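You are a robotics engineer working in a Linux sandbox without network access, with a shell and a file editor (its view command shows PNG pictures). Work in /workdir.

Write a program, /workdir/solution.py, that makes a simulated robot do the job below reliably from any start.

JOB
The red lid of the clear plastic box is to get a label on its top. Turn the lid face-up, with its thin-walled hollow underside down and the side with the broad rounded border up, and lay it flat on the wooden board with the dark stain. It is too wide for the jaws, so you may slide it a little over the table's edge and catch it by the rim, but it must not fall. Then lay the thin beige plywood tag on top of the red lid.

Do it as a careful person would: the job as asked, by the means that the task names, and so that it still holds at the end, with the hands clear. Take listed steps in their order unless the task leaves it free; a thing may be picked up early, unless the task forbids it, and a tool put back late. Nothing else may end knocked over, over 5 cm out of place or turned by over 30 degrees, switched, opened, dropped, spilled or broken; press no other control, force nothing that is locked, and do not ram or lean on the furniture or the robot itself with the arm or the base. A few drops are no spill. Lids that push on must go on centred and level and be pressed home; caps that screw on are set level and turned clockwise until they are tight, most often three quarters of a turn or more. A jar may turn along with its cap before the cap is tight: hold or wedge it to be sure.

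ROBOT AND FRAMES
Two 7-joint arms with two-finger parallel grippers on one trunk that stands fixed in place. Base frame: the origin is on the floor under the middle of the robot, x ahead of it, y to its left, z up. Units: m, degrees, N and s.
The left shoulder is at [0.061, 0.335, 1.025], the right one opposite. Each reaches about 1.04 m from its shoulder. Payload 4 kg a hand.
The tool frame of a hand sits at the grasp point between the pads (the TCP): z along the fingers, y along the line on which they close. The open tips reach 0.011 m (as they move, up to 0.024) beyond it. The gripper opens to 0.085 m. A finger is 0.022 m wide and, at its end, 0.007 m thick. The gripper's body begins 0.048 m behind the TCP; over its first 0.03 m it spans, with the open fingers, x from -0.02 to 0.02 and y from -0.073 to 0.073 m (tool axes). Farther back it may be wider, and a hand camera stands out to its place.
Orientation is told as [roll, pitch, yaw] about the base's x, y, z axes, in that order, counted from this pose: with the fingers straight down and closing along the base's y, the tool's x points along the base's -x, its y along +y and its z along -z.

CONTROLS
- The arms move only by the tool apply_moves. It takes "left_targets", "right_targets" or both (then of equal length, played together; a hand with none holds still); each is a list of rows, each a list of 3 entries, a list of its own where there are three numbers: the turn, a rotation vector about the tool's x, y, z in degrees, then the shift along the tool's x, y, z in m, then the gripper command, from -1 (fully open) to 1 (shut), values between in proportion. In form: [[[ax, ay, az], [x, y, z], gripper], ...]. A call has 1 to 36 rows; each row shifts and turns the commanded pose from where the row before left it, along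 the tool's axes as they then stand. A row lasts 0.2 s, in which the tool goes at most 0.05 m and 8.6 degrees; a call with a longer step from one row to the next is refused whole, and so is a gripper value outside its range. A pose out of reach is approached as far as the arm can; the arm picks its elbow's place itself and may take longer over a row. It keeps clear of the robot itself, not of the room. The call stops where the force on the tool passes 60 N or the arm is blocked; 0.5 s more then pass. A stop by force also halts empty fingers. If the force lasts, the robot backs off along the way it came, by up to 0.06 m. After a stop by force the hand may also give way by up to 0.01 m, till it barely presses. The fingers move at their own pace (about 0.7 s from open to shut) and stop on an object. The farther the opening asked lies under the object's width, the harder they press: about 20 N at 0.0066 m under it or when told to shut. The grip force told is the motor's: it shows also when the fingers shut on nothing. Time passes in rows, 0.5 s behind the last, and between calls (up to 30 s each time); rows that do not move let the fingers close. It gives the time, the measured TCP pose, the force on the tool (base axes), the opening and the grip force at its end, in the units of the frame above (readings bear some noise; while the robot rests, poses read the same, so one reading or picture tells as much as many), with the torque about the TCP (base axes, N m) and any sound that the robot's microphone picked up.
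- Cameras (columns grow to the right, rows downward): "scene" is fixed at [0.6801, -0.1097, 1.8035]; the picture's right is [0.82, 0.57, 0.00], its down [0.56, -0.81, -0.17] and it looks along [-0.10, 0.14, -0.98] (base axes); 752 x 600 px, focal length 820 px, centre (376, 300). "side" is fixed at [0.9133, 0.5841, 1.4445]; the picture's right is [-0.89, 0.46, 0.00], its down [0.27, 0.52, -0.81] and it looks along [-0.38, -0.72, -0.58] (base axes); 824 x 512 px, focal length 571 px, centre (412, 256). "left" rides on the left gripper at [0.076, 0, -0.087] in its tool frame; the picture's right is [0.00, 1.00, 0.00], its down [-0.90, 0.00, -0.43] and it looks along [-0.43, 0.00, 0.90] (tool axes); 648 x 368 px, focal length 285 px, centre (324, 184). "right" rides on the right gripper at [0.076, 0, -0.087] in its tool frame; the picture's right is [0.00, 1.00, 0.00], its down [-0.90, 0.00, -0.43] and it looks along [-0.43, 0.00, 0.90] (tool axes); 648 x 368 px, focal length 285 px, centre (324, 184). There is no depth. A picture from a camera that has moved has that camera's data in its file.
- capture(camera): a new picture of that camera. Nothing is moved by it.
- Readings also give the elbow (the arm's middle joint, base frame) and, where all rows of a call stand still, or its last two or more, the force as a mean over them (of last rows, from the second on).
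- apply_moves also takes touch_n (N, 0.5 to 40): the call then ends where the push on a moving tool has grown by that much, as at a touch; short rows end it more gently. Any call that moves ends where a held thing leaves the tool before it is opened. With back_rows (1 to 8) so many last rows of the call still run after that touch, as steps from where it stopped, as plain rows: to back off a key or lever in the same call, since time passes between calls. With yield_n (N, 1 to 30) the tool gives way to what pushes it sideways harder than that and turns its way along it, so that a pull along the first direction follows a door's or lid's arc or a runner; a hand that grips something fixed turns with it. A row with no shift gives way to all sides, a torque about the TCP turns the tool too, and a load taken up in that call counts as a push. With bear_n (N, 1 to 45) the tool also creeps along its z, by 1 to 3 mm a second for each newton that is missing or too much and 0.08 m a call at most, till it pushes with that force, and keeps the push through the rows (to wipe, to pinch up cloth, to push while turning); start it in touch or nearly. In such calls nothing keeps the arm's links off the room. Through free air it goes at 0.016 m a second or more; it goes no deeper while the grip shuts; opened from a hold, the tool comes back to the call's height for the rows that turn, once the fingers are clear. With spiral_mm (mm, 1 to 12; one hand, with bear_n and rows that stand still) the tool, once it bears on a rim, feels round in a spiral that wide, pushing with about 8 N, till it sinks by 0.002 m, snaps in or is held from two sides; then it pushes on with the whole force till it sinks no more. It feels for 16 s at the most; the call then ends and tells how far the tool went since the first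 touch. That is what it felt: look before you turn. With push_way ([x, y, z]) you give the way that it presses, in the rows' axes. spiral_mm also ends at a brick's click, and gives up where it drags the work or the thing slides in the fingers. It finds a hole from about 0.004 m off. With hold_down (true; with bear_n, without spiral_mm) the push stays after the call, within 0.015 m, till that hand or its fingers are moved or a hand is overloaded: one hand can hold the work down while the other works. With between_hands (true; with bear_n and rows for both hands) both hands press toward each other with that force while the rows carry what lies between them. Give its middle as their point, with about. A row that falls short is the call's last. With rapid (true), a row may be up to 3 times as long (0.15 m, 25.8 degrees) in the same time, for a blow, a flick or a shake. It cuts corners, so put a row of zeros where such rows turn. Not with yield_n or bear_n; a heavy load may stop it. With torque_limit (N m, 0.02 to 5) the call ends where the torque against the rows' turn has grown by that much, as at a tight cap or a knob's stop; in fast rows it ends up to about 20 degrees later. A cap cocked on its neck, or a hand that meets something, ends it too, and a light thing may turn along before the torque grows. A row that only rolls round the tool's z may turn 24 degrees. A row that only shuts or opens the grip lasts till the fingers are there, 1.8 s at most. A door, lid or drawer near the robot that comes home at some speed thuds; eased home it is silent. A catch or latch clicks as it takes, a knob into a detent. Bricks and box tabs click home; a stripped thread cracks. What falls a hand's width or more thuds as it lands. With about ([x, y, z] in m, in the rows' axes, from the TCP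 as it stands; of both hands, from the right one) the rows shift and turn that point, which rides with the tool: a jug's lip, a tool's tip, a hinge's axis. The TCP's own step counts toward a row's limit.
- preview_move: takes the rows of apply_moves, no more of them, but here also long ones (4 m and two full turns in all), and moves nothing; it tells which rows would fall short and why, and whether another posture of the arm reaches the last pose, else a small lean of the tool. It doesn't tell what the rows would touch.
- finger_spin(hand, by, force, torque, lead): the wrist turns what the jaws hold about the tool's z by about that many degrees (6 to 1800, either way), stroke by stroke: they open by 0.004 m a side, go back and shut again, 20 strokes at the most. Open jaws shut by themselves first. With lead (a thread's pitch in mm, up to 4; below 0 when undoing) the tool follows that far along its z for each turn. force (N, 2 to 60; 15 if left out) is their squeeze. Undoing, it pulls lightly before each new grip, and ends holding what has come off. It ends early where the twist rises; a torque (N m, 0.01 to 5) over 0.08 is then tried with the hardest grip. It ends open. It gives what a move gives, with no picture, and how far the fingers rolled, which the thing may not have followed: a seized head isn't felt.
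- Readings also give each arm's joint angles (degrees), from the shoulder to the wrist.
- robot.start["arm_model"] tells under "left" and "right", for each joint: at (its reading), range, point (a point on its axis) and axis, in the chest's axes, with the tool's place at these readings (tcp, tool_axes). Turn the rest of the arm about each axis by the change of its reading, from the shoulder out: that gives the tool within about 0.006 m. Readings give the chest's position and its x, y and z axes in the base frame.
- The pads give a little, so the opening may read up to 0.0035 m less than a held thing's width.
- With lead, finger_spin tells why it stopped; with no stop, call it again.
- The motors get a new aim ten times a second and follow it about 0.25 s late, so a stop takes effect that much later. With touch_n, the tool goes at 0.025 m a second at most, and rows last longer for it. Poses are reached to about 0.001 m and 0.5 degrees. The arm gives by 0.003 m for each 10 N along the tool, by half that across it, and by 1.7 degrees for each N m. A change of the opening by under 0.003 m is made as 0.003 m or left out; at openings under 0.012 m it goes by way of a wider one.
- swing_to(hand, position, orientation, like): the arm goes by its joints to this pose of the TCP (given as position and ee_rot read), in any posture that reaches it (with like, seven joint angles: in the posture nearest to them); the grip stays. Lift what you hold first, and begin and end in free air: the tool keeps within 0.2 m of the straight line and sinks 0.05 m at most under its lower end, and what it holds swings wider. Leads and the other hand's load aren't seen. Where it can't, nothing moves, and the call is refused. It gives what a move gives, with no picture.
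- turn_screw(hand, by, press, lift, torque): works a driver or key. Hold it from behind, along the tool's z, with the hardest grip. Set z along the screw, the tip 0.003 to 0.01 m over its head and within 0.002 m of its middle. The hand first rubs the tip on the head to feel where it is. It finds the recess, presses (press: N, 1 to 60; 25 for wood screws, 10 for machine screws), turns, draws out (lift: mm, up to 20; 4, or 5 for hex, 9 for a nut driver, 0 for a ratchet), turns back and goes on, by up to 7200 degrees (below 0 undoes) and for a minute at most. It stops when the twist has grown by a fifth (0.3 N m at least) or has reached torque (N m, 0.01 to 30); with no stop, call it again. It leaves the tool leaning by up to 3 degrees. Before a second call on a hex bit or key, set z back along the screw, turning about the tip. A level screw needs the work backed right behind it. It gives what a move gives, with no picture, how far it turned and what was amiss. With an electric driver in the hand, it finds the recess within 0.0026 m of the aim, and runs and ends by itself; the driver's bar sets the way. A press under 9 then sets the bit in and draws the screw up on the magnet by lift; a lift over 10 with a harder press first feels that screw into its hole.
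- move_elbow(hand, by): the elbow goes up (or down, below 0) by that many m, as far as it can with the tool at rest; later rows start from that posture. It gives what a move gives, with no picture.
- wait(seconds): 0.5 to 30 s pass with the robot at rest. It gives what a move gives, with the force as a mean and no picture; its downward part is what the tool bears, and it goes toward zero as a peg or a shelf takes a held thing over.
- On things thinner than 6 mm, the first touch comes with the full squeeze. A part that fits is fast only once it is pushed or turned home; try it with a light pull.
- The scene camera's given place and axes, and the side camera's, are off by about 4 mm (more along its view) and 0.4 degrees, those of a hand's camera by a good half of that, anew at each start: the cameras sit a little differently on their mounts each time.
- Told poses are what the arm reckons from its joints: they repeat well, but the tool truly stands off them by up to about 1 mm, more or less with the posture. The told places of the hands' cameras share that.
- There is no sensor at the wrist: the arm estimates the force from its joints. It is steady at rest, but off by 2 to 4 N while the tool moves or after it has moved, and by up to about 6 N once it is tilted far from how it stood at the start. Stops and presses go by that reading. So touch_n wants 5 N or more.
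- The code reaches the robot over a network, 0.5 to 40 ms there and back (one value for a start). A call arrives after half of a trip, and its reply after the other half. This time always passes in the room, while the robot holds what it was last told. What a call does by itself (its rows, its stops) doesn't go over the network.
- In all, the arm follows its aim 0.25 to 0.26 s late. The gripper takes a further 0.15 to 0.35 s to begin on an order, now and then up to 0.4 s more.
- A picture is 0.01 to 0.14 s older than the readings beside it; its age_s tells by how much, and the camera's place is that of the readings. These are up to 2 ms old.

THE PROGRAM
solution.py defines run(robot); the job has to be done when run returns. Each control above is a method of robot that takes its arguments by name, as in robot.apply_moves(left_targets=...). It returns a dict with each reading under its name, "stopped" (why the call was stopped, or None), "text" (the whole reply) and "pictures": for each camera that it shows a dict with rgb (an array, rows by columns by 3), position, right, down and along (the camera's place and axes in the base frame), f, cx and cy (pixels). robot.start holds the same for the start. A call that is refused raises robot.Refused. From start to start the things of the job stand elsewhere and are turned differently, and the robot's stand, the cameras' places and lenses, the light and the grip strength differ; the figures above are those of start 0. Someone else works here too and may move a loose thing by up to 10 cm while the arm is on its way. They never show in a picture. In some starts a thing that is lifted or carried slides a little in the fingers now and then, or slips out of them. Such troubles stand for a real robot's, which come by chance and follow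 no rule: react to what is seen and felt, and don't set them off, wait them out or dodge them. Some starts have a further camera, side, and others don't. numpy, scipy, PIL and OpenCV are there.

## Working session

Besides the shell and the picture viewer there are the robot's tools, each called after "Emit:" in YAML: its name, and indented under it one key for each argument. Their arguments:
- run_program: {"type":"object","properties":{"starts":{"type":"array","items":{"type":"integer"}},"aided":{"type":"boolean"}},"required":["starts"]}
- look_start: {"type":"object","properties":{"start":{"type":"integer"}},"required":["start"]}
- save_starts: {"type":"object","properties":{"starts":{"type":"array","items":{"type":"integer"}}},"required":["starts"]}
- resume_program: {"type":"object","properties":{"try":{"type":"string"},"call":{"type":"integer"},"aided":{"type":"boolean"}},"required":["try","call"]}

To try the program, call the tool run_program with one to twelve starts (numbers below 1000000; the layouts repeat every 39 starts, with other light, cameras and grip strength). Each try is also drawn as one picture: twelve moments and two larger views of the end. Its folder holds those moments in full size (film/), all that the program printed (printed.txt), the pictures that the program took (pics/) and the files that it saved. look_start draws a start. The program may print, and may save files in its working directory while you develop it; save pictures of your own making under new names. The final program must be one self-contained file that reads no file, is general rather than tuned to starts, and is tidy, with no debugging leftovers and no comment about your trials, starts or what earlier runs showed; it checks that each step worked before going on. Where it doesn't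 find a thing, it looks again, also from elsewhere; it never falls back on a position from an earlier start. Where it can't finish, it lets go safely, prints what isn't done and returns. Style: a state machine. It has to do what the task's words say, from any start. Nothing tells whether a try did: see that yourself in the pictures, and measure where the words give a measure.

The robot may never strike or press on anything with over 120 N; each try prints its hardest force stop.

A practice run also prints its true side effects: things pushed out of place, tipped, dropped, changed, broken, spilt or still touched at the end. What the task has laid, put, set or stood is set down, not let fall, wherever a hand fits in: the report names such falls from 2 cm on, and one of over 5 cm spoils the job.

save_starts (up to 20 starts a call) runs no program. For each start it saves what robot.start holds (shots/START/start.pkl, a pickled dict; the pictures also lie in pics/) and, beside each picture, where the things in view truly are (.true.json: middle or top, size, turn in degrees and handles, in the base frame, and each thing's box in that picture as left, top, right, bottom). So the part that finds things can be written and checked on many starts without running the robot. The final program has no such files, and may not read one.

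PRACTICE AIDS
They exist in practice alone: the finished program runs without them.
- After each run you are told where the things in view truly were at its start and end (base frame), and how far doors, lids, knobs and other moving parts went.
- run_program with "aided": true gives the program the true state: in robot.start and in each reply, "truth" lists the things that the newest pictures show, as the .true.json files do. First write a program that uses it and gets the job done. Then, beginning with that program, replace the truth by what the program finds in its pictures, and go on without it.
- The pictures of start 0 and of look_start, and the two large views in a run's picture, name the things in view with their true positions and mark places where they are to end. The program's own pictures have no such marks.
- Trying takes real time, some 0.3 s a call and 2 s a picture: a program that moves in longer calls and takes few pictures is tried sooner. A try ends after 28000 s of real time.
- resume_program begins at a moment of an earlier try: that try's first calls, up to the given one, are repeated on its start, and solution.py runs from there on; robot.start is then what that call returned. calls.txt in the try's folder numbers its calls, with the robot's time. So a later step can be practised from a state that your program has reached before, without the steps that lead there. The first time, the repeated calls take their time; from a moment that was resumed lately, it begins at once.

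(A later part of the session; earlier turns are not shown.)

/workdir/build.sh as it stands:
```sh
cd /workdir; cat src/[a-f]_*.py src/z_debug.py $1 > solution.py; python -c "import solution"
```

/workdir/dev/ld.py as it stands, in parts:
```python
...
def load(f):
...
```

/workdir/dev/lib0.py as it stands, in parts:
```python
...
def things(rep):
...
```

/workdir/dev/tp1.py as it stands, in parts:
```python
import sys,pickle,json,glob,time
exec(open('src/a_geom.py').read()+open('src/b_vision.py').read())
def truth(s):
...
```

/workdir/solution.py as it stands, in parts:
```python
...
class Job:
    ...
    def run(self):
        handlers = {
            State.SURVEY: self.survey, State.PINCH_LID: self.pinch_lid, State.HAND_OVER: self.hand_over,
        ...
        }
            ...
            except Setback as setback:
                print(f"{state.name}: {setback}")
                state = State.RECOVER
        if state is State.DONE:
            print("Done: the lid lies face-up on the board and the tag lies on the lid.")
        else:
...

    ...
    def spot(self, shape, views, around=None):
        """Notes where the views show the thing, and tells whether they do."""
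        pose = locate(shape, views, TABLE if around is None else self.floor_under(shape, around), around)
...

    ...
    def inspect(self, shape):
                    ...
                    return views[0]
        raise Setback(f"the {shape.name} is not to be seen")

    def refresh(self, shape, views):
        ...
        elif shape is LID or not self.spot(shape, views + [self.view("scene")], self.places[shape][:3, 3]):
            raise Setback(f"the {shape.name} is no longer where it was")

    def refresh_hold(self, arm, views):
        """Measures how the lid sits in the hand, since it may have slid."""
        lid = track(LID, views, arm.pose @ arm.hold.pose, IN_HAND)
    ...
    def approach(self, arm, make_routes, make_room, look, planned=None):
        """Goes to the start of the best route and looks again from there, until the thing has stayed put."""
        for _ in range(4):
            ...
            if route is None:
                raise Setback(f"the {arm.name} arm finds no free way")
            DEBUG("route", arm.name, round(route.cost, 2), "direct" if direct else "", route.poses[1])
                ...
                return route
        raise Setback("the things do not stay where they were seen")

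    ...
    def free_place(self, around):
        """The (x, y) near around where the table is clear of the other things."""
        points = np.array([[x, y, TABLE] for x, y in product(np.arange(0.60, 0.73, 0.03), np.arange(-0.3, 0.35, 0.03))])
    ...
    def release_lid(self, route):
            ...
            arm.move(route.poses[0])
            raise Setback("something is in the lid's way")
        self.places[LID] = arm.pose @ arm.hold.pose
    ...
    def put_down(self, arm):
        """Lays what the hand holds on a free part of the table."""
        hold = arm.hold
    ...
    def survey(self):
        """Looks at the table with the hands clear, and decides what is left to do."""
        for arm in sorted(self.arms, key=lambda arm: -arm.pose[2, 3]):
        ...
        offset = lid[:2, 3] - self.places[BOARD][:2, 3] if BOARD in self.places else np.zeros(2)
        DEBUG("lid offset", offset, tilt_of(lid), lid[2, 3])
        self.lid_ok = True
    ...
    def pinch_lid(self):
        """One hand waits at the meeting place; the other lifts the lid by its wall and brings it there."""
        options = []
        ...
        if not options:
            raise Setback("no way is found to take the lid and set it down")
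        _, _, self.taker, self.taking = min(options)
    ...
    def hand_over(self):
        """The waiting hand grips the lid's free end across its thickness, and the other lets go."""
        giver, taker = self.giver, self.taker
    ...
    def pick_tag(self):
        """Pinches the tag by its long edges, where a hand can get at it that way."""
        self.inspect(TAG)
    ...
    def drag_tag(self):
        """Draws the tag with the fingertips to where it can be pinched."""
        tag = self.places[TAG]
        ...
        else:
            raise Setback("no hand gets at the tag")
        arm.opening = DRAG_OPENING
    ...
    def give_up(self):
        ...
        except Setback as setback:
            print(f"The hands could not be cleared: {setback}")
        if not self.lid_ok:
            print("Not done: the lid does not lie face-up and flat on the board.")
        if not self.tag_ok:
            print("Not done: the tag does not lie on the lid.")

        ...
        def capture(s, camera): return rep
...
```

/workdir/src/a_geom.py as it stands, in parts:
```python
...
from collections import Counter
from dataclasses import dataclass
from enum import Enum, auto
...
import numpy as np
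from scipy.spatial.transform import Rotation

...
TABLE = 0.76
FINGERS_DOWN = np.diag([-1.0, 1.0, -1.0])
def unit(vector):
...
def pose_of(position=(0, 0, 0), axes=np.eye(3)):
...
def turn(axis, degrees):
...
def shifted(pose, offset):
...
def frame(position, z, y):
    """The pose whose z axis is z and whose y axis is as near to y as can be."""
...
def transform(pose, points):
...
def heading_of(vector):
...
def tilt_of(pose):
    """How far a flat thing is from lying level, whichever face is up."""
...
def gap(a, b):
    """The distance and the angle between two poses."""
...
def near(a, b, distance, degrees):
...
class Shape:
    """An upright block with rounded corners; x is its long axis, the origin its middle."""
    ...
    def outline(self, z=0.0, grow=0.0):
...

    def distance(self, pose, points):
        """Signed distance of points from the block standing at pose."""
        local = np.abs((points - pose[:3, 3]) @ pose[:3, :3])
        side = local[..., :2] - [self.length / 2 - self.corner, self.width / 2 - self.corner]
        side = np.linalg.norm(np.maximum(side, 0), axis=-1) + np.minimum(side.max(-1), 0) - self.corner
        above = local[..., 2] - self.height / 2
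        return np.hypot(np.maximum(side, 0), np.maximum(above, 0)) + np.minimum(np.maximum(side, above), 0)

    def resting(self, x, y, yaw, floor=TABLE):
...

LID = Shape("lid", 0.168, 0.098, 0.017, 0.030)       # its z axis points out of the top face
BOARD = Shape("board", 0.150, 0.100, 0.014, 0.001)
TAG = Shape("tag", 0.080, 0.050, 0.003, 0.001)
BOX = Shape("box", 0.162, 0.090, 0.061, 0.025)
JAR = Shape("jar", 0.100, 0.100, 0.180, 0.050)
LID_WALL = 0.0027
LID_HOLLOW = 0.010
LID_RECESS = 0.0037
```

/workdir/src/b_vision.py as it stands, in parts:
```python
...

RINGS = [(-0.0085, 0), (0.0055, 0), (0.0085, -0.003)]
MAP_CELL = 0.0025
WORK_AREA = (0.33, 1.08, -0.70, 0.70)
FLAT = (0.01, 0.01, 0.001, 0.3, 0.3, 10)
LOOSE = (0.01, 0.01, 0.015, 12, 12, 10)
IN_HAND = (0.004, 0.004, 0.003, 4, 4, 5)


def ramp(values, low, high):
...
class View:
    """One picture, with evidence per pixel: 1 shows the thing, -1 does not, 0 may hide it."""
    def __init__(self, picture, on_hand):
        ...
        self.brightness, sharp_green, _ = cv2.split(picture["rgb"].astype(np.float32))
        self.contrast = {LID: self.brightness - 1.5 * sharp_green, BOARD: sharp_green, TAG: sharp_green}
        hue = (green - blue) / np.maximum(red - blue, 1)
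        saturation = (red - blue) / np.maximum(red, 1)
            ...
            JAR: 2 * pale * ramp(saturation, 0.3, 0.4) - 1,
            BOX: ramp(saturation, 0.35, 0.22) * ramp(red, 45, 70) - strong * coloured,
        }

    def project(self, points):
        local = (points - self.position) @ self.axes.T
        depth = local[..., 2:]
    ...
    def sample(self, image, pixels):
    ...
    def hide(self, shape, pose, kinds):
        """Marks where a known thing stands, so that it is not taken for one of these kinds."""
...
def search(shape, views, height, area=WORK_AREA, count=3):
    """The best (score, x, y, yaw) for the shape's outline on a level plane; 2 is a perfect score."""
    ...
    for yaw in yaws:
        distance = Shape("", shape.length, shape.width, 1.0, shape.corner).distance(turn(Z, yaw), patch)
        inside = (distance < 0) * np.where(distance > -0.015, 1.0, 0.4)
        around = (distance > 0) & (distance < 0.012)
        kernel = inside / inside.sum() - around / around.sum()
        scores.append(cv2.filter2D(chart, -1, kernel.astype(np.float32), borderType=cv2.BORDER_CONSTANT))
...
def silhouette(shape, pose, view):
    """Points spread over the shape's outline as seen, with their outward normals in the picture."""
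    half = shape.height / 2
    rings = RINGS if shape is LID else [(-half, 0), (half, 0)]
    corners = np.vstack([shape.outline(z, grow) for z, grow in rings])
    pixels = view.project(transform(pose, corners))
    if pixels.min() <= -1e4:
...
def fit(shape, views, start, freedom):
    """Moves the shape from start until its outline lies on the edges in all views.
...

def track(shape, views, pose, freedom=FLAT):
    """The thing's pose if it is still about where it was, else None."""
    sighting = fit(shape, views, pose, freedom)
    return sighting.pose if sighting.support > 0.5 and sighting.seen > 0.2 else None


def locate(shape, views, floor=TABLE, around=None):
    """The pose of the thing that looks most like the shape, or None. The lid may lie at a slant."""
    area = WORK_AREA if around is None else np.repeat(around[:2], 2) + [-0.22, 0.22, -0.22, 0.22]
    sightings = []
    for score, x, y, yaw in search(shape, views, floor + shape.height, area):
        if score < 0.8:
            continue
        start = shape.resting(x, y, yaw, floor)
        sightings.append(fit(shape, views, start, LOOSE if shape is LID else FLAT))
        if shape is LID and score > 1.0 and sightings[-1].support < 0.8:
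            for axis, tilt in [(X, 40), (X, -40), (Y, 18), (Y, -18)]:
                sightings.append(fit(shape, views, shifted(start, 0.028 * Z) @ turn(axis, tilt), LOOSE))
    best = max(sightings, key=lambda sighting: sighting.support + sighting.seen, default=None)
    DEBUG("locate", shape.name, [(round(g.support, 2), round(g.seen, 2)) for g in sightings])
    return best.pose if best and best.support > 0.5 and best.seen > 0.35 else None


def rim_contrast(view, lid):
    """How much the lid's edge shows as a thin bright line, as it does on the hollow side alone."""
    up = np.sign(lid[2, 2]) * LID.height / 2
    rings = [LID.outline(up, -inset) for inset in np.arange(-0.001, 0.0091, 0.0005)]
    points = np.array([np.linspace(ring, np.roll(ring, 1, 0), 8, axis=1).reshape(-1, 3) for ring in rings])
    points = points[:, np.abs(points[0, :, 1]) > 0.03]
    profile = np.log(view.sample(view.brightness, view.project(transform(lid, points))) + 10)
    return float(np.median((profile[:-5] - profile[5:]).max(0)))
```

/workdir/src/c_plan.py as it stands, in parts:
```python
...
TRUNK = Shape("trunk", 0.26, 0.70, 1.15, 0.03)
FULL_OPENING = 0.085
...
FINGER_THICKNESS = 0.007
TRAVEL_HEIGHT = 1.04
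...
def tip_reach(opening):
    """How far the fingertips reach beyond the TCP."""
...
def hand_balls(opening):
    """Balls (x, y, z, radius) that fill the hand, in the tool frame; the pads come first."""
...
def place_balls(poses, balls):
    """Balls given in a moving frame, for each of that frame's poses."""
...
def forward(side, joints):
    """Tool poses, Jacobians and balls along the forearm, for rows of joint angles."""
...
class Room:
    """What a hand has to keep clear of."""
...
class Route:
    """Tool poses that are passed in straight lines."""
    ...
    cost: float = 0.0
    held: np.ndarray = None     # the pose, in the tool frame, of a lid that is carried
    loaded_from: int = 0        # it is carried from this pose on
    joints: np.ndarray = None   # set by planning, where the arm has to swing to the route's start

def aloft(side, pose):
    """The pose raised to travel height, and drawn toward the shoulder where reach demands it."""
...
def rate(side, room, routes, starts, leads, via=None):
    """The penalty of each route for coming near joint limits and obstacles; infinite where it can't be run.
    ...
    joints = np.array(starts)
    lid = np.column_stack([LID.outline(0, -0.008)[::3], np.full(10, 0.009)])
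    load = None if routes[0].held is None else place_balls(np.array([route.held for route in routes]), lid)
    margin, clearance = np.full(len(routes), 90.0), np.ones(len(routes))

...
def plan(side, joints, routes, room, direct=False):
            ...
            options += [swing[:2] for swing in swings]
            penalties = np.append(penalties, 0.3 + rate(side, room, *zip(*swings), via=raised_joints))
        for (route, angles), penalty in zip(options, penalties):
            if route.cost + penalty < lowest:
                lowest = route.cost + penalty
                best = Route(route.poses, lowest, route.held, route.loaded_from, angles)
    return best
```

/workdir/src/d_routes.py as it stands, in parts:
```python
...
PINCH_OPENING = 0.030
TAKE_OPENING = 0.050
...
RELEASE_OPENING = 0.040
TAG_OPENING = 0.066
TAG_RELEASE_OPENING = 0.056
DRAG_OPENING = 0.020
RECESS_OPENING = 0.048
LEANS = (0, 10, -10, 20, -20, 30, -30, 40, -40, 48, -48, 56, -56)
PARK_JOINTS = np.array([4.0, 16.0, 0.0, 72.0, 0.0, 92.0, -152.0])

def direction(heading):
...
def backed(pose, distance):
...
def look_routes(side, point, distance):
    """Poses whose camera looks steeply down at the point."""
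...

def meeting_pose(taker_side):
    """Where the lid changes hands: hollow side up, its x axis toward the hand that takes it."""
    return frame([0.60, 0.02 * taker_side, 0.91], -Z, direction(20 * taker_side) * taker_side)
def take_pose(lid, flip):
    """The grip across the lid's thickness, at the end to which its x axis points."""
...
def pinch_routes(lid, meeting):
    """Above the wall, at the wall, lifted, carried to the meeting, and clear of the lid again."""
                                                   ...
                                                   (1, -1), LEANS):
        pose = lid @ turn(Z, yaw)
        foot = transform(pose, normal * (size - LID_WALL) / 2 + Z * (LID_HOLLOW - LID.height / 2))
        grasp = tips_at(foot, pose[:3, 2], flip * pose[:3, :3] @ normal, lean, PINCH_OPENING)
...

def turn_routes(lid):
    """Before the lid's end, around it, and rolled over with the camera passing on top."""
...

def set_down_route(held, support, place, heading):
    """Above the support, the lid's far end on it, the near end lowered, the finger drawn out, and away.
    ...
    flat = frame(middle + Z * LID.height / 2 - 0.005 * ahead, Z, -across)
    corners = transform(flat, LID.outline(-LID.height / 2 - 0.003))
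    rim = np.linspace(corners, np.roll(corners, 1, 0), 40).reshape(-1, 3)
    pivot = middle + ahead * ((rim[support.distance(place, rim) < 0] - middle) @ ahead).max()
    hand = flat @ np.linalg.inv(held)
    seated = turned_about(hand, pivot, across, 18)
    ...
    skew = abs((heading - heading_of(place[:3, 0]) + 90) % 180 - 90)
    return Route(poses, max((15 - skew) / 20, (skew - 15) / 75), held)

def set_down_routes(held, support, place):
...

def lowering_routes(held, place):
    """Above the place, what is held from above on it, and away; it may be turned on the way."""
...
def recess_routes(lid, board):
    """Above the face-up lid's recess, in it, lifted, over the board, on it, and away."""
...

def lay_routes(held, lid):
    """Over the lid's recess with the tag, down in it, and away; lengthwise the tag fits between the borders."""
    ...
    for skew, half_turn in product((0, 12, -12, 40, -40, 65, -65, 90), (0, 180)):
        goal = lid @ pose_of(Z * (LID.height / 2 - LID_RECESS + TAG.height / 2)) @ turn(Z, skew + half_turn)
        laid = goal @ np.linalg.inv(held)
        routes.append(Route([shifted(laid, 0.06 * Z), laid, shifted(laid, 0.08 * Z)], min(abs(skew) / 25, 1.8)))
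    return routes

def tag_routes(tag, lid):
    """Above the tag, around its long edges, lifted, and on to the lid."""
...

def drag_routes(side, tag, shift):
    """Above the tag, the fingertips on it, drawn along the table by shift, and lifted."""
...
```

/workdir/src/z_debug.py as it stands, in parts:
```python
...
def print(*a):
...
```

```bash
cd /workdir; cat > dev/tp2.py <<'EOF'
exec(open('/workdir/dev/ld.py').read())
def truth(s):
    th={}
    for f in glob.glob(f'/workdir/shots/{s}/pics/*.true.json'):
        for t in json.load(open(f))['things']:
            th['jarlid' if t['size'][0]==0.1 else t['name']]=t
    return th
NM={LID:'lid',BOARD:'brown wooden board',TAG:'plywood tag',BOX:'lidded box',JAR:'jarlid'}
def views(s):
    d=pickle.load(open(f'/workdir/shots/{s}/start.pkl','rb'))
    return [View(d['pictures'][c],c!='scene') for c in ('scene','left','right')],d
if __name__=='__main__':
  for s in range(39):
    th=truth(s); V,d=views(s)
    out='%2d'%s; t0=time.time()
    for sh in (JAR,BOX,LID,BOARD,TAG):
        F=search(sh,V,TABLE+sh.height*(1 if sh is not BOX else 0.7))
        sc,x,y,yaw=F[0]; p=sh.resting(x,y,yaw); t=th.get(NM[sh])
        out+=' |%s %.2f/%.2f'%(sh.name[:3],sc,F[1][0])
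        if sh in (LID,BOARD,TAG):
            g=fit(sh,V,p,LOOSE if sh is LID else FLAT); p=g.pose; out+=' s%.2f,%.2f'%(g.support,g.seen)
            if sh is LID: out+=' t%4.1f/%s'%(tilt_of(p),180-t['tilt'])
        if t: out+=' e%2.0f'%(1000*np.hypot(*(p[:2,3]-t['centre'][:2])))
        elif sh is BOX or sh is JAR: out+=' (%.2f %.2f)'%(x,y)
        if sh is JAR:
            for v in V: v.hide(JAR,p,(BOARD,TAG,BOX))
    print(out)
EOF
python dev/tp2.py; python - <<'EOF'
import pickle,numpy as np
for s in range(0,39,3):
    d=pickle.load(open(f'/workdir/shots/{s}/start.pkl','rb'))
    print(s,d['left_position'],d['right_position'],d['left_ee_rot'],np.round(d['pictures']['scene']['position'],2), d['left_joint angles'][-1], d['right_joint angles'][-1])
EOF
```

```text
 0 |jar 1.75/0.58 (0.87 -0.05) |box 0.83/0.81 (0.60 -0.33) |lid 1.44/0.83 s0.83,0.96 t 9.0/9 e 7 |boa 1.52/0.76 s0.94,0.95 e 6 |tag 1.70/1.31 s1.00,1.00 e 5
 1 |jar 1.54/0.70 e 3 |box 0.97/0.87 (0.53 -0.57) |lid 1.30/0.67 s0.91,0.96 t 1.9/0 e 5 |boa 1.52/1.25 s1.00,1.00 e 4 |tag 1.65/1.34 s0.98,1.00 e 2
 2 |jar 1.69/0.47 (0.87 -0.10) |box 1.24/0.84 (0.59 -0.17) |lid 1.33/0.72 s0.97,0.99 t 4.0/0 e 7 |boa 1.36/1.15 s0.96,0.95 e 4 |tag 1.57/1.35 s0.99,1.00 e 5
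 3 |jar 1.80/0.73 (0.87 -0.10) |box 0.94/0.77 (0.58 -0.44) |lid 1.45/0.74 s0.93,1.00 t 1.0/1 e 7 |boa 1.39/0.98 s1.00,1.00 e 4 |tag 1.42/1.24 s0.81,0.83 e 1
 4 |jar 1.75/0.58 (0.86 -0.15) |box 0.92/0.79 (0.37 0.53) |lid 1.33/0.71 s0.95,0.96 t 4.0/0 e 3 |boa 1.54/1.22 s0.99,1.00 e 2 |tag 1.67/1.30 s1.00,1.00 e 5
 5 |jar 1.59/0.48 (0.91 -0.10) |box 1.02/0.71 (0.64 -0.56) |lid 1.31/0.75 s0.94,0.99 t 3.9/0 e 5 |boa 1.46/1.01 s0.96,1.00 e 4 |tag 1.63/1.29 s0.99,1.00 e 2
 6 |jar 1.80/0.59 (0.91 -0.10) |box 1.06/0.65 (0.65 -0.47) |lid 1.25/0.78 s0.85,0.91 t 4.2/0 e 2 |boa 1.52/1.33 s0.96,1.00 e 6 |tag 1.50/1.18 s1.00,1.00 e 3
 7 |jar 1.77/0.58 (0.91 -0.10) |box 0.93/0.83 (0.65 -0.54) |lid 1.30/0.71 s0.94,0.99 t 4.0/0 e 3 |boa 1.51/1.19 s0.93,0.92 e 3 |tag 1.64/1.31 s1.00,1.00 e 3
 8 |jar 1.73/0.94 (0.92 -0.10) |box 1.22/0.83 (0.63 -0.27) |lid 1.30/0.74 s0.95,1.00 t 3.2/1 e 9 |boa 1.22/1.13 s0.93,0.89 e 3 |tag 1.14/1.06 s0.02,0.01 e358
 9 |jar 1.46/0.56 (0.91 -0.09) |box 0.98/0.88 e 4 |lid 1.23/0.68 s0.81,0.93 t 3.4/0 e 3 |boa 1.44/1.20 s0.93,1.00 e 5 |tag 1.55/1.17 s1.00,1.00 e 1
10 |jar 1.16/0.55 (0.86 -0.11) |box 1.08/0.91 (0.57 -0.31) |lid 1.25/0.71 s0.84,0.81 t 4.2/1 e 3 |boa 1.45/1.27 s0.99,1.00 e 6 |tag 1.27/1.18 s0.14,0.08 e521
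11 |jar 1.85/0.59 (0.87 -0.10) |box 0.89/0.76 (0.60 -0.38) |lid 1.23/0.69 s0.89,0.91 t 3.0/0 e 8 |boa 1.20/1.19 s0.94,1.00 e 5 |tag 1.38/1.30 s0.67,0.48 e437
12 |jar 1.67/0.56 (0.91 -0.15) |box 0.99/0.64 e26 |lid 1.32/0.72 s0.96,1.00 t 1.4/1 e 1 |boa 1.52/1.07 s0.94,1.00 e 7 |tag 1.51/1.26 s0.79,0.83 e 4
13 |jar 1.80/0.52 (0.87 -0.10) |box 0.89/0.67 (0.94 0.60) |lid 1.26/0.70 s0.93,0.96 t 2.7/0 e 9 |boa 1.31/1.15 s0.93,0.93 e 7 |tag 1.56/1.46 s1.00,1.00 e 9
14 |jar 1.59/0.41 (0.91 -0.15) |box 1.09/1.01 (0.70 -0.17) |lid 1.04/0.63 s0.94,0.99 t44.6/45 e 1 |boa 1.52/1.14 s1.00,1.00 e 4 |tag 1.60/1.28 s1.00,1.00 e 2
15 |jar 0.95/0.33 (0.91 -0.05) |box 0.98/0.85 (0.71 -0.41) |lid 1.42/0.73 s0.91,0.93 t 7.4/1 e 6 |boa 1.54/0.76 s0.93,1.00 e 4 |tag 1.07/1.06 s0.06,0.07 e493
16 |jar 1.69/0.54 (0.81 -0.15) |box 1.26/0.75 (0.60 -0.46) |lid 1.28/0.73 s0.96,0.99 t 2.9/0 e 2 |boa 1.40/1.24 s1.00,1.00 e 0 |tag 1.53/1.22 s1.00,1.00 e 0
17 |jar 1.80/0.44 (0.91 -0.05) |box 1.00/0.73 (0.55 -0.47) |lid 1.24/0.70 s0.86,0.97 t 2.3/0 e 4 |boa 1.52/1.10 s0.91,1.00 e 3 |tag 1.65/1.05 s0.99,1.00 e 1
18 |jar 1.59/0.55 (0.81 -0.11) |box 1.05/0.94 (0.54 -0.52) |lid 1.06/0.72 s0.93,0.95 t 3.8/0 e 1 |boa 1.57/1.21 s1.00,1.00 e 5 |tag 1.58/1.28 s1.00,1.00 e 3
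19 |jar 1.73/0.43 (0.86 -0.09) |box 0.99/0.90 e 6 |lid 1.14/0.70 s0.92,0.95 t 2.5/0 e 3 |boa 1.40/1.20 s1.00,1.00 e 3 |tag 1.61/1.18 s0.97,1.00 e 4
20 |jar 1.55/0.62 (0.81 -0.11) |box 1.02/0.76 e11 |lid 1.27/0.71 s0.92,1.00 t 3.7/0 e 2 |boa 1.50/1.07 s1.00,1.00 e 2 |tag 1.59/1.22 s1.00,1.00 e 1
21 |jar 1.79/0.63 (0.92 -0.10) |box 0.94/0.92 (0.66 -0.52) |lid 1.31/0.73 s0.93,0.99 t 2.7/0 e 7 |boa 1.36/0.98 s0.97,1.00 e 4 |tag 1.49/1.27 s1.00,1.00 e 2
22 |jar 1.66/0.31 (0.87 -0.10) |box 0.98/0.77 (0.59 -0.50) |lid 1.38/0.76 s0.87,1.00 t 3.5/2 e 6 |boa 1.61/1.19 s0.95,1.00 e 4 |tag 1.30/1.17 s0.00,0.00 e421
23 |jar 1.78/0.47 (0.86 -0.10) |box 1.17/0.80 (0.53 -0.27) |lid 1.25/0.67 s0.93,0.95 t 4.1/0 e 2 |boa 1.30/1.11 s0.98,0.71 e 2 |tag 1.60/1.43 s0.99,1.00 e 2
24 |jar 1.77/0.42 (0.91 -0.05) |box 1.22/0.87 e 1 |lid 1.32/0.77 s0.92,0.92 t 3.6/0 e 2 |boa 1.58/1.14 s0.93,0.98 e 2 |tag 1.74/1.22 s0.99,1.00 e 3
25 |jar 1.58/0.59 (0.86 -0.05) |box 1.07/0.77 (0.61 -0.29) |lid 1.31/0.77 s0.81,0.96 t12.7/9 e 5 |boa 1.03/0.92 s0.47,0.49 e31 |tag 1.63/1.32 s1.00,1.00 e 2
26 |jar 1.79/0.76 (0.86 -0.10) |box 1.09/1.05 e 1 |lid 1.29/0.72 s0.96,0.99 t 2.1/0 e 4 |boa 1.42/1.20 s1.00,1.00 e 4 |tag 1.51/1.46 s1.00,1.00 e 0
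27 |jar 1.92/0.40 (0.90 -0.15) |box 1.00/0.70 (0.71 -0.57) |lid 1.33/0.71 s0.94,0.99 t 5.6/1 e 8 |boa 1.52/1.10 s0.99,1.00 e 1 |tag 1.28/1.28 s0.06,0.02 e351
28 |jar 1.83/0.54 (0.90 -0.10) |box 1.05/0.78 (0.68 -0.22) |lid 1.42/0.76 s0.82,0.92 t10.3/9 e 3 |boa 1.29/1.14 s0.94,0.76 e 7 |tag 1.68/1.34 s1.00,1.00 e 2
29 |jar 1.84/0.60 (0.87 -0.05) |box 0.91/0.85 (0.37 0.54) |lid 1.19/0.67 s0.93,0.95 t 1.9/0 e 6 |boa 1.26/0.84 s0.96,1.00 e 1 |tag 1.45/1.25 s1.00,1.00 e 1
30 |jar 1.41/0.39 e 5 |box 1.09/0.73 e30 |lid 1.32/0.71 s0.96,0.97 t 1.3/0 e 1 |boa 1.55/1.20 s1.00,1.00 e 5 |tag 1.73/1.31 s1.00,1.00 e 2
31 |jar 1.41/0.68 (0.86 -0.15) |box 0.89/0.85 (0.65 -0.57) |lid 1.24/0.68 s0.93,0.97 t 3.7/0 e 1 |boa 1.43/1.15 s0.98,1.00 e 2 |tag 1.42/1.42 s0.69,0.81 e307
32 |jar 1.75/0.55 (0.91 -0.14) |box 0.81/0.67 (0.69 -0.42) |lid 1.38/0.76 s0.73,0.89 t15.7/9 e 8 |boa 1.16/1.06 s0.95,0.76 e 5 |tag 1.57/1.33 s1.00,1.00 e 1
33 |jar 1.58/0.51 (0.86 -0.10) |box 0.90/0.86 (0.87 0.61) |lid 1.20/0.71 s0.89,0.91 t 3.2/0 e 1 |boa 1.67/1.23 s1.00,1.00 e 1 |tag 1.63/1.18 s1.00,1.00 e 1
34 |jar 1.80/0.46 (0.90 -0.09) |box 1.11/0.79 (0.66 -0.31) |lid 1.37/0.66 s0.91,0.99 t 3.4/1 e 5 |boa 1.54/1.23 s1.00,1.00 e 1 |tag 1.56/1.29 s0.88,0.92 e 2
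35 |jar 1.54/0.66 (0.86 -0.11) |box 1.01/0.84 (0.56 -0.48) |lid 1.35/0.71 s0.90,0.96 t 1.6/0 e 1 |boa 1.56/1.25 s0.94,0.80 e 2 |tag 1.75/1.30 s0.98,1.00 e 2
36 |jar 1.69/0.53 (0.81 -0.15) |box 1.02/0.90 (0.55 -0.52) |lid 1.36/0.74 s0.96,0.99 t 2.8/0 e 6 |boa 1.58/1.16 s1.00,1.00 e 4 |tag 1.64/1.36 s1.00,1.00 e 3
37 |jar 1.76/0.32 (0.81 -0.05) |box 1.04/0.81 (0.62 -0.31) |lid 1.34/0.74 s0.86,0.92 t 9.2/2 e 2 |boa 1.53/0.97 s0.99,0.86 e 0 |tag 1.20/0.94 s0.10,0.08 e436
38 |jar 1.74/0.70 (0.86 -0.06) |box 1.28/0.95 e 6 |lid 1.30/0.73 s0.93,0.95 t 4.8/0 e 1 |boa 1.40/1.05 s1.00,1.00 e 4 |tag 1.59/1.43 s0.99,1.00 e 1
0 [0.4409, 0.131, 1.1296] [0.3531, -0.1299, 1.1693] [0.0, -0.1, 0.0] [ 0.68 -0.11  1.8 ] 144.9 145.8
3 [0.3562, 0.1202, 1.1513] [0.4285, -0.167, 1.129] [0.0, 0.0, -0.1] [ 0.66 -0.09  1.84] 145.0 146.8
6 [0.448, 0.1027, 1.1295] [0.3944, -0.2371, 1.1743] [0.0, 0.0, 0.0] [ 0.99 -0.    1.79] 142.7 145.6
9 [0.4093, 0.2084, 1.1521] [0.4348, -0.1502, 1.1293] [0.0, 0.0, 0.0] [0.92 0.04 1.8 ] 156.5 145.3
12 [0.3574, 0.119, 1.1575] [0.4118, -0.2051, 1.1292] [0.3, 0.0, -0.3] [ 0.84 -0.06  1.81] 144.2 146.0
15 [0.358, 0.1143, 1.1524] [0.4194, -0.1884, 1.161] [-0.1, 0.0, -0.1] [0.89 0.11 1.77] 144.5 152.7
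18 [0.3596, 0.1123, 1.1549] [0.3271, -0.1859, 1.2173] [0.1, 0.0, 0.0] [ 0.36 -0.04  1.82] 144.0 151.9
21 [0.3434, 0.1543, 1.1806] [0.4145, -0.2001, 1.1673] [0.0, 0.0, 0.0] [0.68 0.   1.88] 148.3 149.6
24 [0.4049, 0.2173, 1.1735] [0.4397, -0.1333, 1.1288] [-0.1, 0.2, 0.0] [ 0.47 -0.02  1.86] 149.6 144.7
27 [0.3493, 0.1398, 1.2005] [0.3283, -0.1832, 1.1984] [-0.1, -0.1, 0.0] [ 0.9  -0.18  1.82] 146.2 151.6
30 [0.3478, 0.1422, 1.2007] [0.4229, -0.1808, 1.1296] [-0.1, 0.0, 0.0] [ 0.7  -0.05  1.85] 147.3 147.7
33 [0.439, 0.137, 1.1293] [0.3293, -0.1808, 1.2096] [0.1, 0.0, 0.0] [0.53 0.07 1.84] 143.1 151.4
36 [0.3553, 0.1239, 1.1763] [0.3471, -0.1455, 1.187] [0.0, 0.0, 0.0] [ 0.81 -0.13  1.82] 145.0 147.8
```

```bash
cd /workdir; cat > dev/tp3.py <<'EOF'
exec(open('/workdir/dev/tp2.py').read().split("if __name__")[0])
for s in range(39):
    th=truth(s); V,d=views(s)
    out='%2d'%s
    sc,x,y,yaw=search(JAR,V,TABLE+JAR.height)[0]
    for v in V: v.hide(JAR,JAR.resting(x,y,0),(BOARD,TAG,BOX)); v.contrast[BOX]=v.evidence[BOX]*100
    t=th.get(NM[BOX])
    for sc,x,y,yaw in search(BOX,V,TABLE+BOX.height*0.7):
        g=fit(BOX,V,BOX.resting(x,y,yaw),FLAT); p=g.pose
        out+=' | %.2f s%.2f,%.2f (%.2f %.2f)'%(sc,g.support,g.seen,p[0,3],p[1,3])
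        if t: out+=' e%3.0f'%(1000*np.hypot(*(p[:2,3]-t['centre'][:2])))
    print(out)
EOF
python dev/tp3.py
```

```text
 0 | 0.83 s0.66,0.51 (0.61 -0.34) | 0.81 s0.29,0.22 (0.38 0.49) | 0.70 s0.18,0.16 (0.38 0.44)
 1 | 0.97 s0.45,0.46 (0.54 -0.60) | 0.87 s0.15,0.09 (0.81 0.61) | 0.81 s0.01,0.01 (0.81 -0.67)
 2 | 1.24 s0.82,0.98 (0.59 -0.17) | 0.84 s0.48,0.64 (0.56 -0.14) | 0.84 s0.09,0.11 (0.87 0.62)
 3 | 0.94 s0.59,0.83 (0.59 -0.46) | 0.77 s0.01,0.01 (0.80 -0.67) | 0.68 s0.00,0.00 (0.63 -0.68)
 4 | 0.92 s0.32,0.30 (0.37 0.52) | 0.79 s0.27,0.34 (0.61 -0.63) | 0.76 s0.31,0.30 (0.37 0.11)
 5 | 1.02 s0.41,0.55 (0.65 -0.59) | 0.71 s0.10,0.17 (0.45 0.57) | 0.62 s0.16,0.28 (0.46 0.50)
 6 | 1.06 s0.72,0.74 (0.67 -0.49) | 0.65 s0.46,0.27 (0.97 0.62) | 0.63 s0.70,0.73 (0.67 -0.49)
 7 | 0.93 s0.67,0.84 (0.66 -0.56) | 0.83 s0.17,0.20 (0.42 0.55) | 0.77 s0.48,0.28 (0.97 0.62)
 8 | 1.22 s0.79,0.98 (0.62 -0.27) | 0.83 s0.37,0.52 (0.60 -0.24) | 0.67 s0.76,0.98 (0.63 -0.28)
 9 | 0.98 s0.72,0.74 (0.60 -0.26) e  4 | 0.88 s0.38,0.29 (0.41 0.63) e916 | 0.79 s0.02,0.01 (0.81 -0.67) e461
10 | 1.08 s0.85,0.90 (0.58 -0.30) | 0.91 s0.26,0.20 (0.37 0.58) | 0.91 s0.54,0.19 (0.91 0.63)
11 | 0.89 s0.71,0.72 (0.60 -0.40) | 0.76 s0.01,0.01 (0.67 -0.66) | 0.76 s0.01,0.01 (0.77 -0.66)
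12 | 0.99 s0.44,0.54 (0.55 -0.39) e  8 | 0.64 s0.11,0.12 (0.40 -0.62) e276 | 0.61 s0.58,0.60 (0.55 -0.40) e 10
13 | 0.89 s0.75,0.41 (0.95 0.63) | 0.67 s0.63,0.83 (0.48 -0.51) | 0.66 s0.64,0.42 (0.94 0.63)
14 | 1.09 s0.70,0.60 (0.71 -0.17) | 1.01 s0.36,0.29 (0.40 0.67) | 0.90 s0.15,0.16 (0.91 0.55)
15 | 0.98 s0.64,0.65 (0.72 -0.42) | 0.85 s0.19,0.17 (0.38 0.53) | 0.69 s0.40,0.22 (0.39 0.58)
16 | 1.26 s0.57,0.71 (0.61 -0.46) | 0.75 s0.33,0.40 (0.55 -0.48) | 0.66 s0.42,0.49 (0.63 -0.45)
17 | 1.00 s0.71,0.71 (0.55 -0.48) | 0.73 s0.24,0.26 (0.72 0.48) | 0.72 s0.32,0.23 (0.41 0.62)
18 | 1.05 s0.70,0.93 (0.56 -0.53) | 0.94 s0.07,0.08 (0.81 0.61) | 0.79 s0.72,0.29 (0.89 0.62)
19 | 0.99 s0.63,0.69 (0.64 -0.31) e 11 | 0.90 s0.30,0.24 (0.37 0.61) e950 | 0.71 s0.36,0.29 (0.37 0.57) e908
20 | 1.02 s0.74,0.77 (0.59 -0.33) e  5 | 0.76 s0.47,0.21 (0.85 0.63) e995 | 0.76 s0.78,0.76 (0.59 -0.33) e 10
21 | 0.94 s0.55,0.74 (0.67 -0.53) | 0.92 s0.87,0.36 (0.99 0.63) | 0.71 s0.28,0.19 (0.40 0.61)
22 | 0.98 s0.57,0.66 (0.60 -0.53) | 0.77 s0.37,0.26 (0.36 0.62) | 0.73 s0.65,0.70 (0.60 -0.54)
23 | 1.17 s0.79,0.78 (0.55 -0.28) | 0.80 s0.20,0.18 (0.36 -0.54) | 0.75 s0.60,0.26 (0.95 0.62)
24 | 1.22 s0.83,0.83 (0.63 -0.10) e  6 | 0.87 s0.36,0.53 (0.58 -0.08) e 46 | 0.66 s0.02,0.01 (0.59 -0.62) e529
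25 | 1.07 s0.61,0.88 (0.63 -0.30) | 0.77 s0.33,0.21 (0.37 0.58) | 0.75 s0.16,0.28 (0.40 0.51)
26 | 1.09 s0.67,0.79 (0.51 -0.19) e  5 | 1.05 s0.73,0.39 (0.94 0.62) e908 | 0.83 s0.03,0.02 (0.74 -0.67) e535
27 | 1.00 s0.71,0.92 (0.73 -0.59) | 0.70 s0.09,0.14 (0.39 -0.66) | 0.67 s0.21,0.31 (0.39 0.66)
28 | 1.05 s0.57,0.70 (0.70 -0.24) | 0.78 s0.00,0.00 (0.73 0.43) | 0.70 s0.40,0.28 (0.41 0.58)
29 | 0.91 s0.35,0.31 (0.37 0.54) | 0.85 s0.31,0.25 (0.68 -0.53) | 0.80 s0.27,0.27 (0.37 0.09)
30 | 1.09 s0.78,0.85 (0.52 -0.42) e  7 | 0.73 s0.77,0.88 (0.52 -0.42) e 10 | 0.68 s0.24,0.11 (0.81 0.61) e1067
31 | 0.89 s0.67,0.85 (0.65 -0.55) | 0.85 s0.36,0.36 (0.36 0.00) | 0.81 s0.71,0.28 (0.90 0.60)
32 | 0.81 s0.56,0.78 (0.71 -0.45) | 0.67 s0.29,0.22 (0.41 0.61) | 0.64 s0.07,0.10 (0.40 -0.66)
33 | 0.90 s0.06,0.04 (0.87 0.61) | 0.86 s0.37,0.30 (0.38 0.50) | 0.83 s0.26,0.30 (0.37 0.44)
34 | 1.11 s0.68,0.78 (0.67 -0.32) | 0.79 s0.03,0.02 (0.80 -0.67) | 0.71 s0.01,0.01 (0.73 -0.67)
35 | 1.01 s0.82,0.84 (0.57 -0.50) | 0.84 s0.10,0.07 (0.86 0.60) | 0.73 s0.18,0.27 (0.39 0.48)
36 | 1.02 s0.70,0.82 (0.56 -0.54) | 0.90 s0.54,0.30 (0.85 0.60) | 0.77 s0.76,0.84 (0.57 -0.54)
37 | 1.04 s0.85,0.85 (0.64 -0.33) | 0.81 s0.23,0.14 (0.88 0.65) | 0.75 s0.11,0.10 (0.81 0.65)
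38 | 1.28 s0.73,0.95 (0.62 -0.19) e  7 | 0.95 s0.46,0.47 (0.93 0.66) e903 | 0.93 s0.34,0.31 (0.98 0.66) e924
```

```bash
cd /workdir; cp -r src src_014; python - <<'EOF'
import re
def sub(f, a, b, n=1):
    s=open(f).read(); assert s.count(a)>=1, (f,a); open(f,'w').write(s.replace(a,b) if n==0 else s.replace(a,b,n))
g='src/a_geom.py'
sub(g,"from scipy.spatial.transform import Rotation","from scipy.optimize import linprog\nfrom scipy.spatial.transform import Rotation")
sub(g,'''    def distance(self, pose, points):''','''    def rim(self, z=0.0, grow=0.0, density=20):
        """The outline with points filled in along it."""
        corners = self.outline(z, grow)
        return np.linspace(corners, np.roll(corners, 1, 0), density, axis=1).reshape(-1, 3)

    def inset(self, pose, points):
        """How far the points lie inside the outline of the block standing at pose, whatever their height."""
        local = np.abs((points - pose[:3, 3]) @ pose[:3, :2])
        side = local - [self.length / 2 - self.corner, self.width / 2 - self.corner]
        return self.corner - np.linalg.norm(np.maximum(side, 0), axis=-1) - np.minimum(side.max(-1), 0)

    def distance(self, pose, points):''')
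sub(g,'''        local = np.abs((points - pose[:3, 3]) @ pose[:3, :3])
        side = local[..., :2] - [self.length / 2 - self.corner, self.width / 2 - self.corner]
        side = np.linalg.norm(np.maximum(side, 0), axis=-1) + np.minimum(side.max(-1), 0) - self.corner
        above = local[..., 2] - self.height / 2
''','''        side = -self.inset(pose, points)
        above = np.abs((points - pose[:3, 3]) @ pose[:3, 2]) - self.height / 2
''')
sub(g,'''LID = Shape("lid", 0.168, 0.098, 0.017, 0.030)       # its z axis points out of the top face''','''LID = Shape("lid", 0.168, 0.098, 0.017, 0.030)''')
sub(g,'''JAR = Shape("jar", 0.100, 0.100, 0.180, 0.050)''','''JAR = Shape("jar", 0.104, 0.104, 0.180, 0.052)''')
sub(g,"LID_RECESS = 0.0037\n","LID_BORDER = 0.010\nLID_RECESS = 0.0037\n")
v='src/b_vision.py'
sub(v,"RINGS = [(-0.0085, 0), (0.0055, 0), (0.0085, -0.003)]\n","")
sub(v,'''IN_HAND = (0.004, 0.004, 0.003, 4, 4, 5)
''','''IN_HAND = (0.004, 0.004, 0.003, 4, 4, 5)
LEAST_SUPPORT = {LID: 0.55, BOARD: 0.7, TAG: 0.75, BOX: 0.4}
''')
sub(v,'''        self.contrast = {LID: self.brightness - 1.5 * sharp_green, BOARD: sharp_green, TAG: sharp_green}
''','')
sub(v,'''            BOX: ramp(saturation, 0.35, 0.22) * ramp(red, 45, 70) - strong * coloured,
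        }
''','''            BOX: ramp(saturation, 0.35, 0.22) * ramp(red, 45, 70) - strong * coloured,
        }
        self.contrast = {LID: self.brightness - 1.5 * sharp_green, BOARD: sharp_green, TAG: sharp_green,
                         BOX: self.evidence[BOX]}
''')
sub(v,'''        distance = Shape("", shape.length, shape.width, 1.0, shape.corner).distance(turn(Z, yaw), patch)
        inside = (distance < 0) * np.where(distance > -0.015, 1.0, 0.4)
        around = (distance > 0) & (distance < 0.012)
''','''        inset = shape.inset(turn(Z, yaw), patch)
        inside = (inset > 0) * np.where(inset < 0.015, 1.0, 0.4)
        around = (inset < 0) & (inset > -0.012)
''')
sub(v,'''    half = shape.height / 2
    rings = RINGS if shape is LID else [(-half, 0), (half, 0)]
    corners = np.vstack([shape.outline(z, grow) for z, grow in rings])
''','''    corners = np.vstack([shape.outline(z * shape.height / 2) for z in (-1, 1)])
''')
s=open(v).read()
i=s.index('def track(')
s=s[:i]+'''def track(shape, views, pose, freedom=FLAT):
    """The thing's pose if it is still about where it was, else None."""
    sighting = fit(shape, views, pose, freedom)
    return sighting.pose if sighting.support > 0.5 and sighting.seen > 0.1 else None


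def locate(shape, views, expected=None):
    """The pose of the thing that looks most like the shape, or None. The lid may lie at a slant.

    Near a pose where the thing is expected, a small part of its outline is enough.
    """
    if expected is None:
        area, floor, starts = WORK_AREA, TABLE, []
        least_score, least_support, least_seen = 0.6, LEAST_SUPPORT[shape], 0.45
    else:
        area = np.repeat(expected[:2, 3], 2) + [-0.22, 0.22, -0.22, 0.22]
        floor, starts = expected[2, 3] - shape.height / 2, [expected]
        least_score, least_support, least_seen = 0.3, 0.6, 0.1
    found = search(shape, views, floor + min(shape.height, 0.043), area)
    starts += [shape.resting(x, y, yaw, floor) for score, x, y, yaw in found if score > least_score]
    sightings = [fit(shape, views, start, LOOSE if shape is LID else FLAT) for start in starts]
    if shape is LID and all(sighting.support < 0.8 for sighting in sightings):
        raised = shape.resting(*found[0][1:], TABLE + 0.028)
        sightings += [fit(shape, views, raised @ turn(axis, tilt), LOOSE)
                      for axis, tilt in [(X, 40), (X, -40), (Y, 18), (Y, -18)]]
    DEBUG("locate", shape.name, expected is not None, [(round(g.support, 2), round(g.seen, 2)) for g in sightings])
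    sightings = [sighting for sighting in sightings if sighting.support > least_support and sighting.seen > least_seen]
    return max(sightings, key=lambda sighting: sighting.support + sighting.seen).pose if sightings else None


def shows_hollow(view, lid):
    """Whether, from close by, the lid's edge shows as a thin bright line, as it does on the hollow side alone."""
    rings = np.array([LID.rim(LID.height / 2, -inset, 8) for inset in np.arange(-0.001, 0.0091, 0.0005)])
    rings = rings[:, np.abs(rings[0, :, 1]) > 0.03]
    profile = np.log(view.sample(view.brightness, view.project(transform(lid, rings))) + 10)
    DEBUG("rim contrast", np.median((profile[:-5] - profile[5:]).max(0)))
    return bool(np.median((profile[:-5] - profile[5:]).max(0)) > 0.17)


# ------------------------------------------------------------------ what lies on what

def floor_under(shape, points, places):
    """The height of what the thing would lie on at each of the points."""
    heights = np.full(len(points), TABLE)
    for below in {TAG: (BOARD, LID), LID: (BOARD,)}.get(shape, ()):
        if below in places:
            inset = below.inset(places[below], points)
            top = places[below][2, 3] + below.height / 2 - (below is LID) * (inset > LID_BORDER) * LID_RECESS
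            heights = np.where(inset > 0, top, heights)
    return heights


def settled(shape, pose, places):
    """The pose in which a thing seen at pose has to rest; pictures tell only steep slants reliably."""
    if tilt_of(pose) > 18:
        return shifted(pose, (TABLE - transform(pose, shape.outline(-shape.height / 2, -0.002))[:, 2].min()) * Z)
    flat = shape.resting(*pose[:2, 3], heading_of(pose[:3, 0]))
    rim = transform(flat, shape.rim(grow=-0.004))
    plane = np.column_stack([np.ones(len(rim)), rim[:, :2] - flat[:2, 3]])
    height, *slope = linprog([1, 0, 0], -plane, -floor_under(shape, rim, places), bounds=(None, None)).x
    return frame([*flat[:2, 3], height + shape.height / 2], Z - [*slope, 0], flat[:3, 1])

'''
open(v,'w').write(s)

p='src/c_plan.py'
sub(p,'''    held: np.ndarray = None     # the pose, in the tool frame, of a lid that is carried
    loaded_from: int = 0        # it is carried from this pose on
''','''    held: np.ndarray = None     # the pose, in the tool frame, of what is carried
    loaded_from: int = 0        # it is carried from this pose on
    load: Shape = LID
''')
sub(p,'''    lid = np.column_stack([LID.outline(0, -0.008)[::3], np.full(10, 0.009)])
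    load = None if routes[0].held is None else place_balls(np.array([route.held for route in routes]), lid)
''','''    radius = routes[0].load.height / 2
    edge = np.column_stack([routes[0].load.outline(0, -radius)[::3], np.full(10, radius)])
    load = None if routes[0].held is None else place_balls(np.array([route.held for route in routes]), edge)
''')
sub(p,'''            penalties = np.append(penalties, 0.3 + rate(side, room, *zip(*swings), via=raised_joints))
''','''            travel = np.abs(np.array([swing[1] for swing in swings]) - raised_joints).max(1)
            penalties = np.append(penalties, 0.15 + travel / 600 + rate(side, room, *zip(*swings), via=raised_joints))
''')
sub(p,'''                best = Route(route.poses, lowest, route.held, route.loaded_from, angles)
''','''                best = replace(route, cost=lowest, joints=angles)
''')
sub(g,"from dataclasses import dataclass","from dataclasses import dataclass, replace")

r='src/d_routes.py'
sub(r,"RECESS_OPENING = 0.048\n","RECESS_OPENING = 0.054\nRECESS_GRIP = 0.070\n")
sub(r,'''def meeting_pose(taker_side):''','''def stands_back(side, pose):
    """Whether a hand there is out of the other's way and out of the scene camera's view of the table."""
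    return pose[0, 3] < 0.5 and pose[1, 3] * side > 0.09 and pose[2, 3] > 1.06


def park_routes(side):
    routes = look_routes(side, np.array([0.70, 0.17 * side, TABLE]), 0.56)
    return [route for route in routes if stands_back(side, route.poses[0])]


def meeting_pose(taker_side):''')
sub(r,'''    """Where the lid changes hands: hollow side up, its x axis toward the hand that takes it."""''','''    """Where the lid changes hands: its x axis toward the hand that takes it.

    The z axis of a lid in a hand points out of its top face, which here is down.
    """''')
sub(r,'''        pose = lid @ turn(Z, yaw)
''','''        pose = lid @ turn(X, 180) @ turn(Z, yaw)
''')
sub(r,'''    corners = transform(flat, LID.outline(-LID.height / 2 - 0.003))
    rim = np.linspace(corners, np.roll(corners, 1, 0), 40).reshape(-1, 3)
    pivot = middle + ahead * ((rim[support.distance(place, rim) < 0] - middle) @ ahead).max()
''','''    rim = transform(flat, LID.rim(density=40))
    pivot = middle + ahead * ((rim[support.inset(place, rim) > 0] - middle) @ ahead).max()
''')
sub(r,"max((15 - skew) / 20, (skew - 15) / 75)","max((25 - skew) / 25, (skew - 25) / 65)")
sub(r,'''        routes.append(Route([shifted(laid, 0.06 * Z), laid, shifted(laid, 0.08 * Z)], min(abs(skew) / 25, 1.8)))
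''','''        poses = [shifted(laid, 0.06 * Z), laid, shifted(laid, 0.08 * Z)]
        routes.append(Route(poses, min(abs(skew) / 25, 1.8), held, load=TAG))
''')
EOF
cat > src/e_arm.py <<'EOF'

# ------------------------------------------------------------------ the arms

class State(Enum):
    SURVEY = auto()
    PINCH_LID = auto()
    HAND_OVER = auto()
    TURN_LID = auto()
    SET_LID_DOWN = auto()
    SHIFT_LID = auto()
    PICK_TAG = auto()
    DRAG_TAG = auto()
    LAY_TAG = auto()
    RECOVER = auto()
    DONE = auto()


class Setback(Exception):
    """A step did not work; the job takes stock and goes on from what it finds."""


@dataclass
class Hold:
    """What a hand holds, where in the tool frame, and how."""
    shape: Shape
    pose: np.ndarray
    widths: tuple           # the openings that show it to be still there
    release: float          # the opening that lets it go
    resume: State = None    # where the job goes on after a setback; with none, the thing is laid down
    setbacks: int = 0


class Arm:
    def __init__(self, robot, readings, name):
        self.robot, self.readings, self.name = robot, readings, name
        self.side = 1 if name == "left" else -1
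        self.goal = self.pose
        self.opening = FULL_OPENING
        self.hold = None

    @property
    def pose(self):
        turned = Rotation.from_euler("xyz", self.readings[self.name + "_ee_rot"], degrees=True)
        return pose_of(self.readings[self.name + "_position"], turned.as_matrix() @ FINGERS_DOWN)

    @property
    def joints(self):
        return np.array(self.readings[self.name + "_joint angles"], float)

    @property
    def width(self):
        return self.readings[self.name + "_width"]

    def balls(self):
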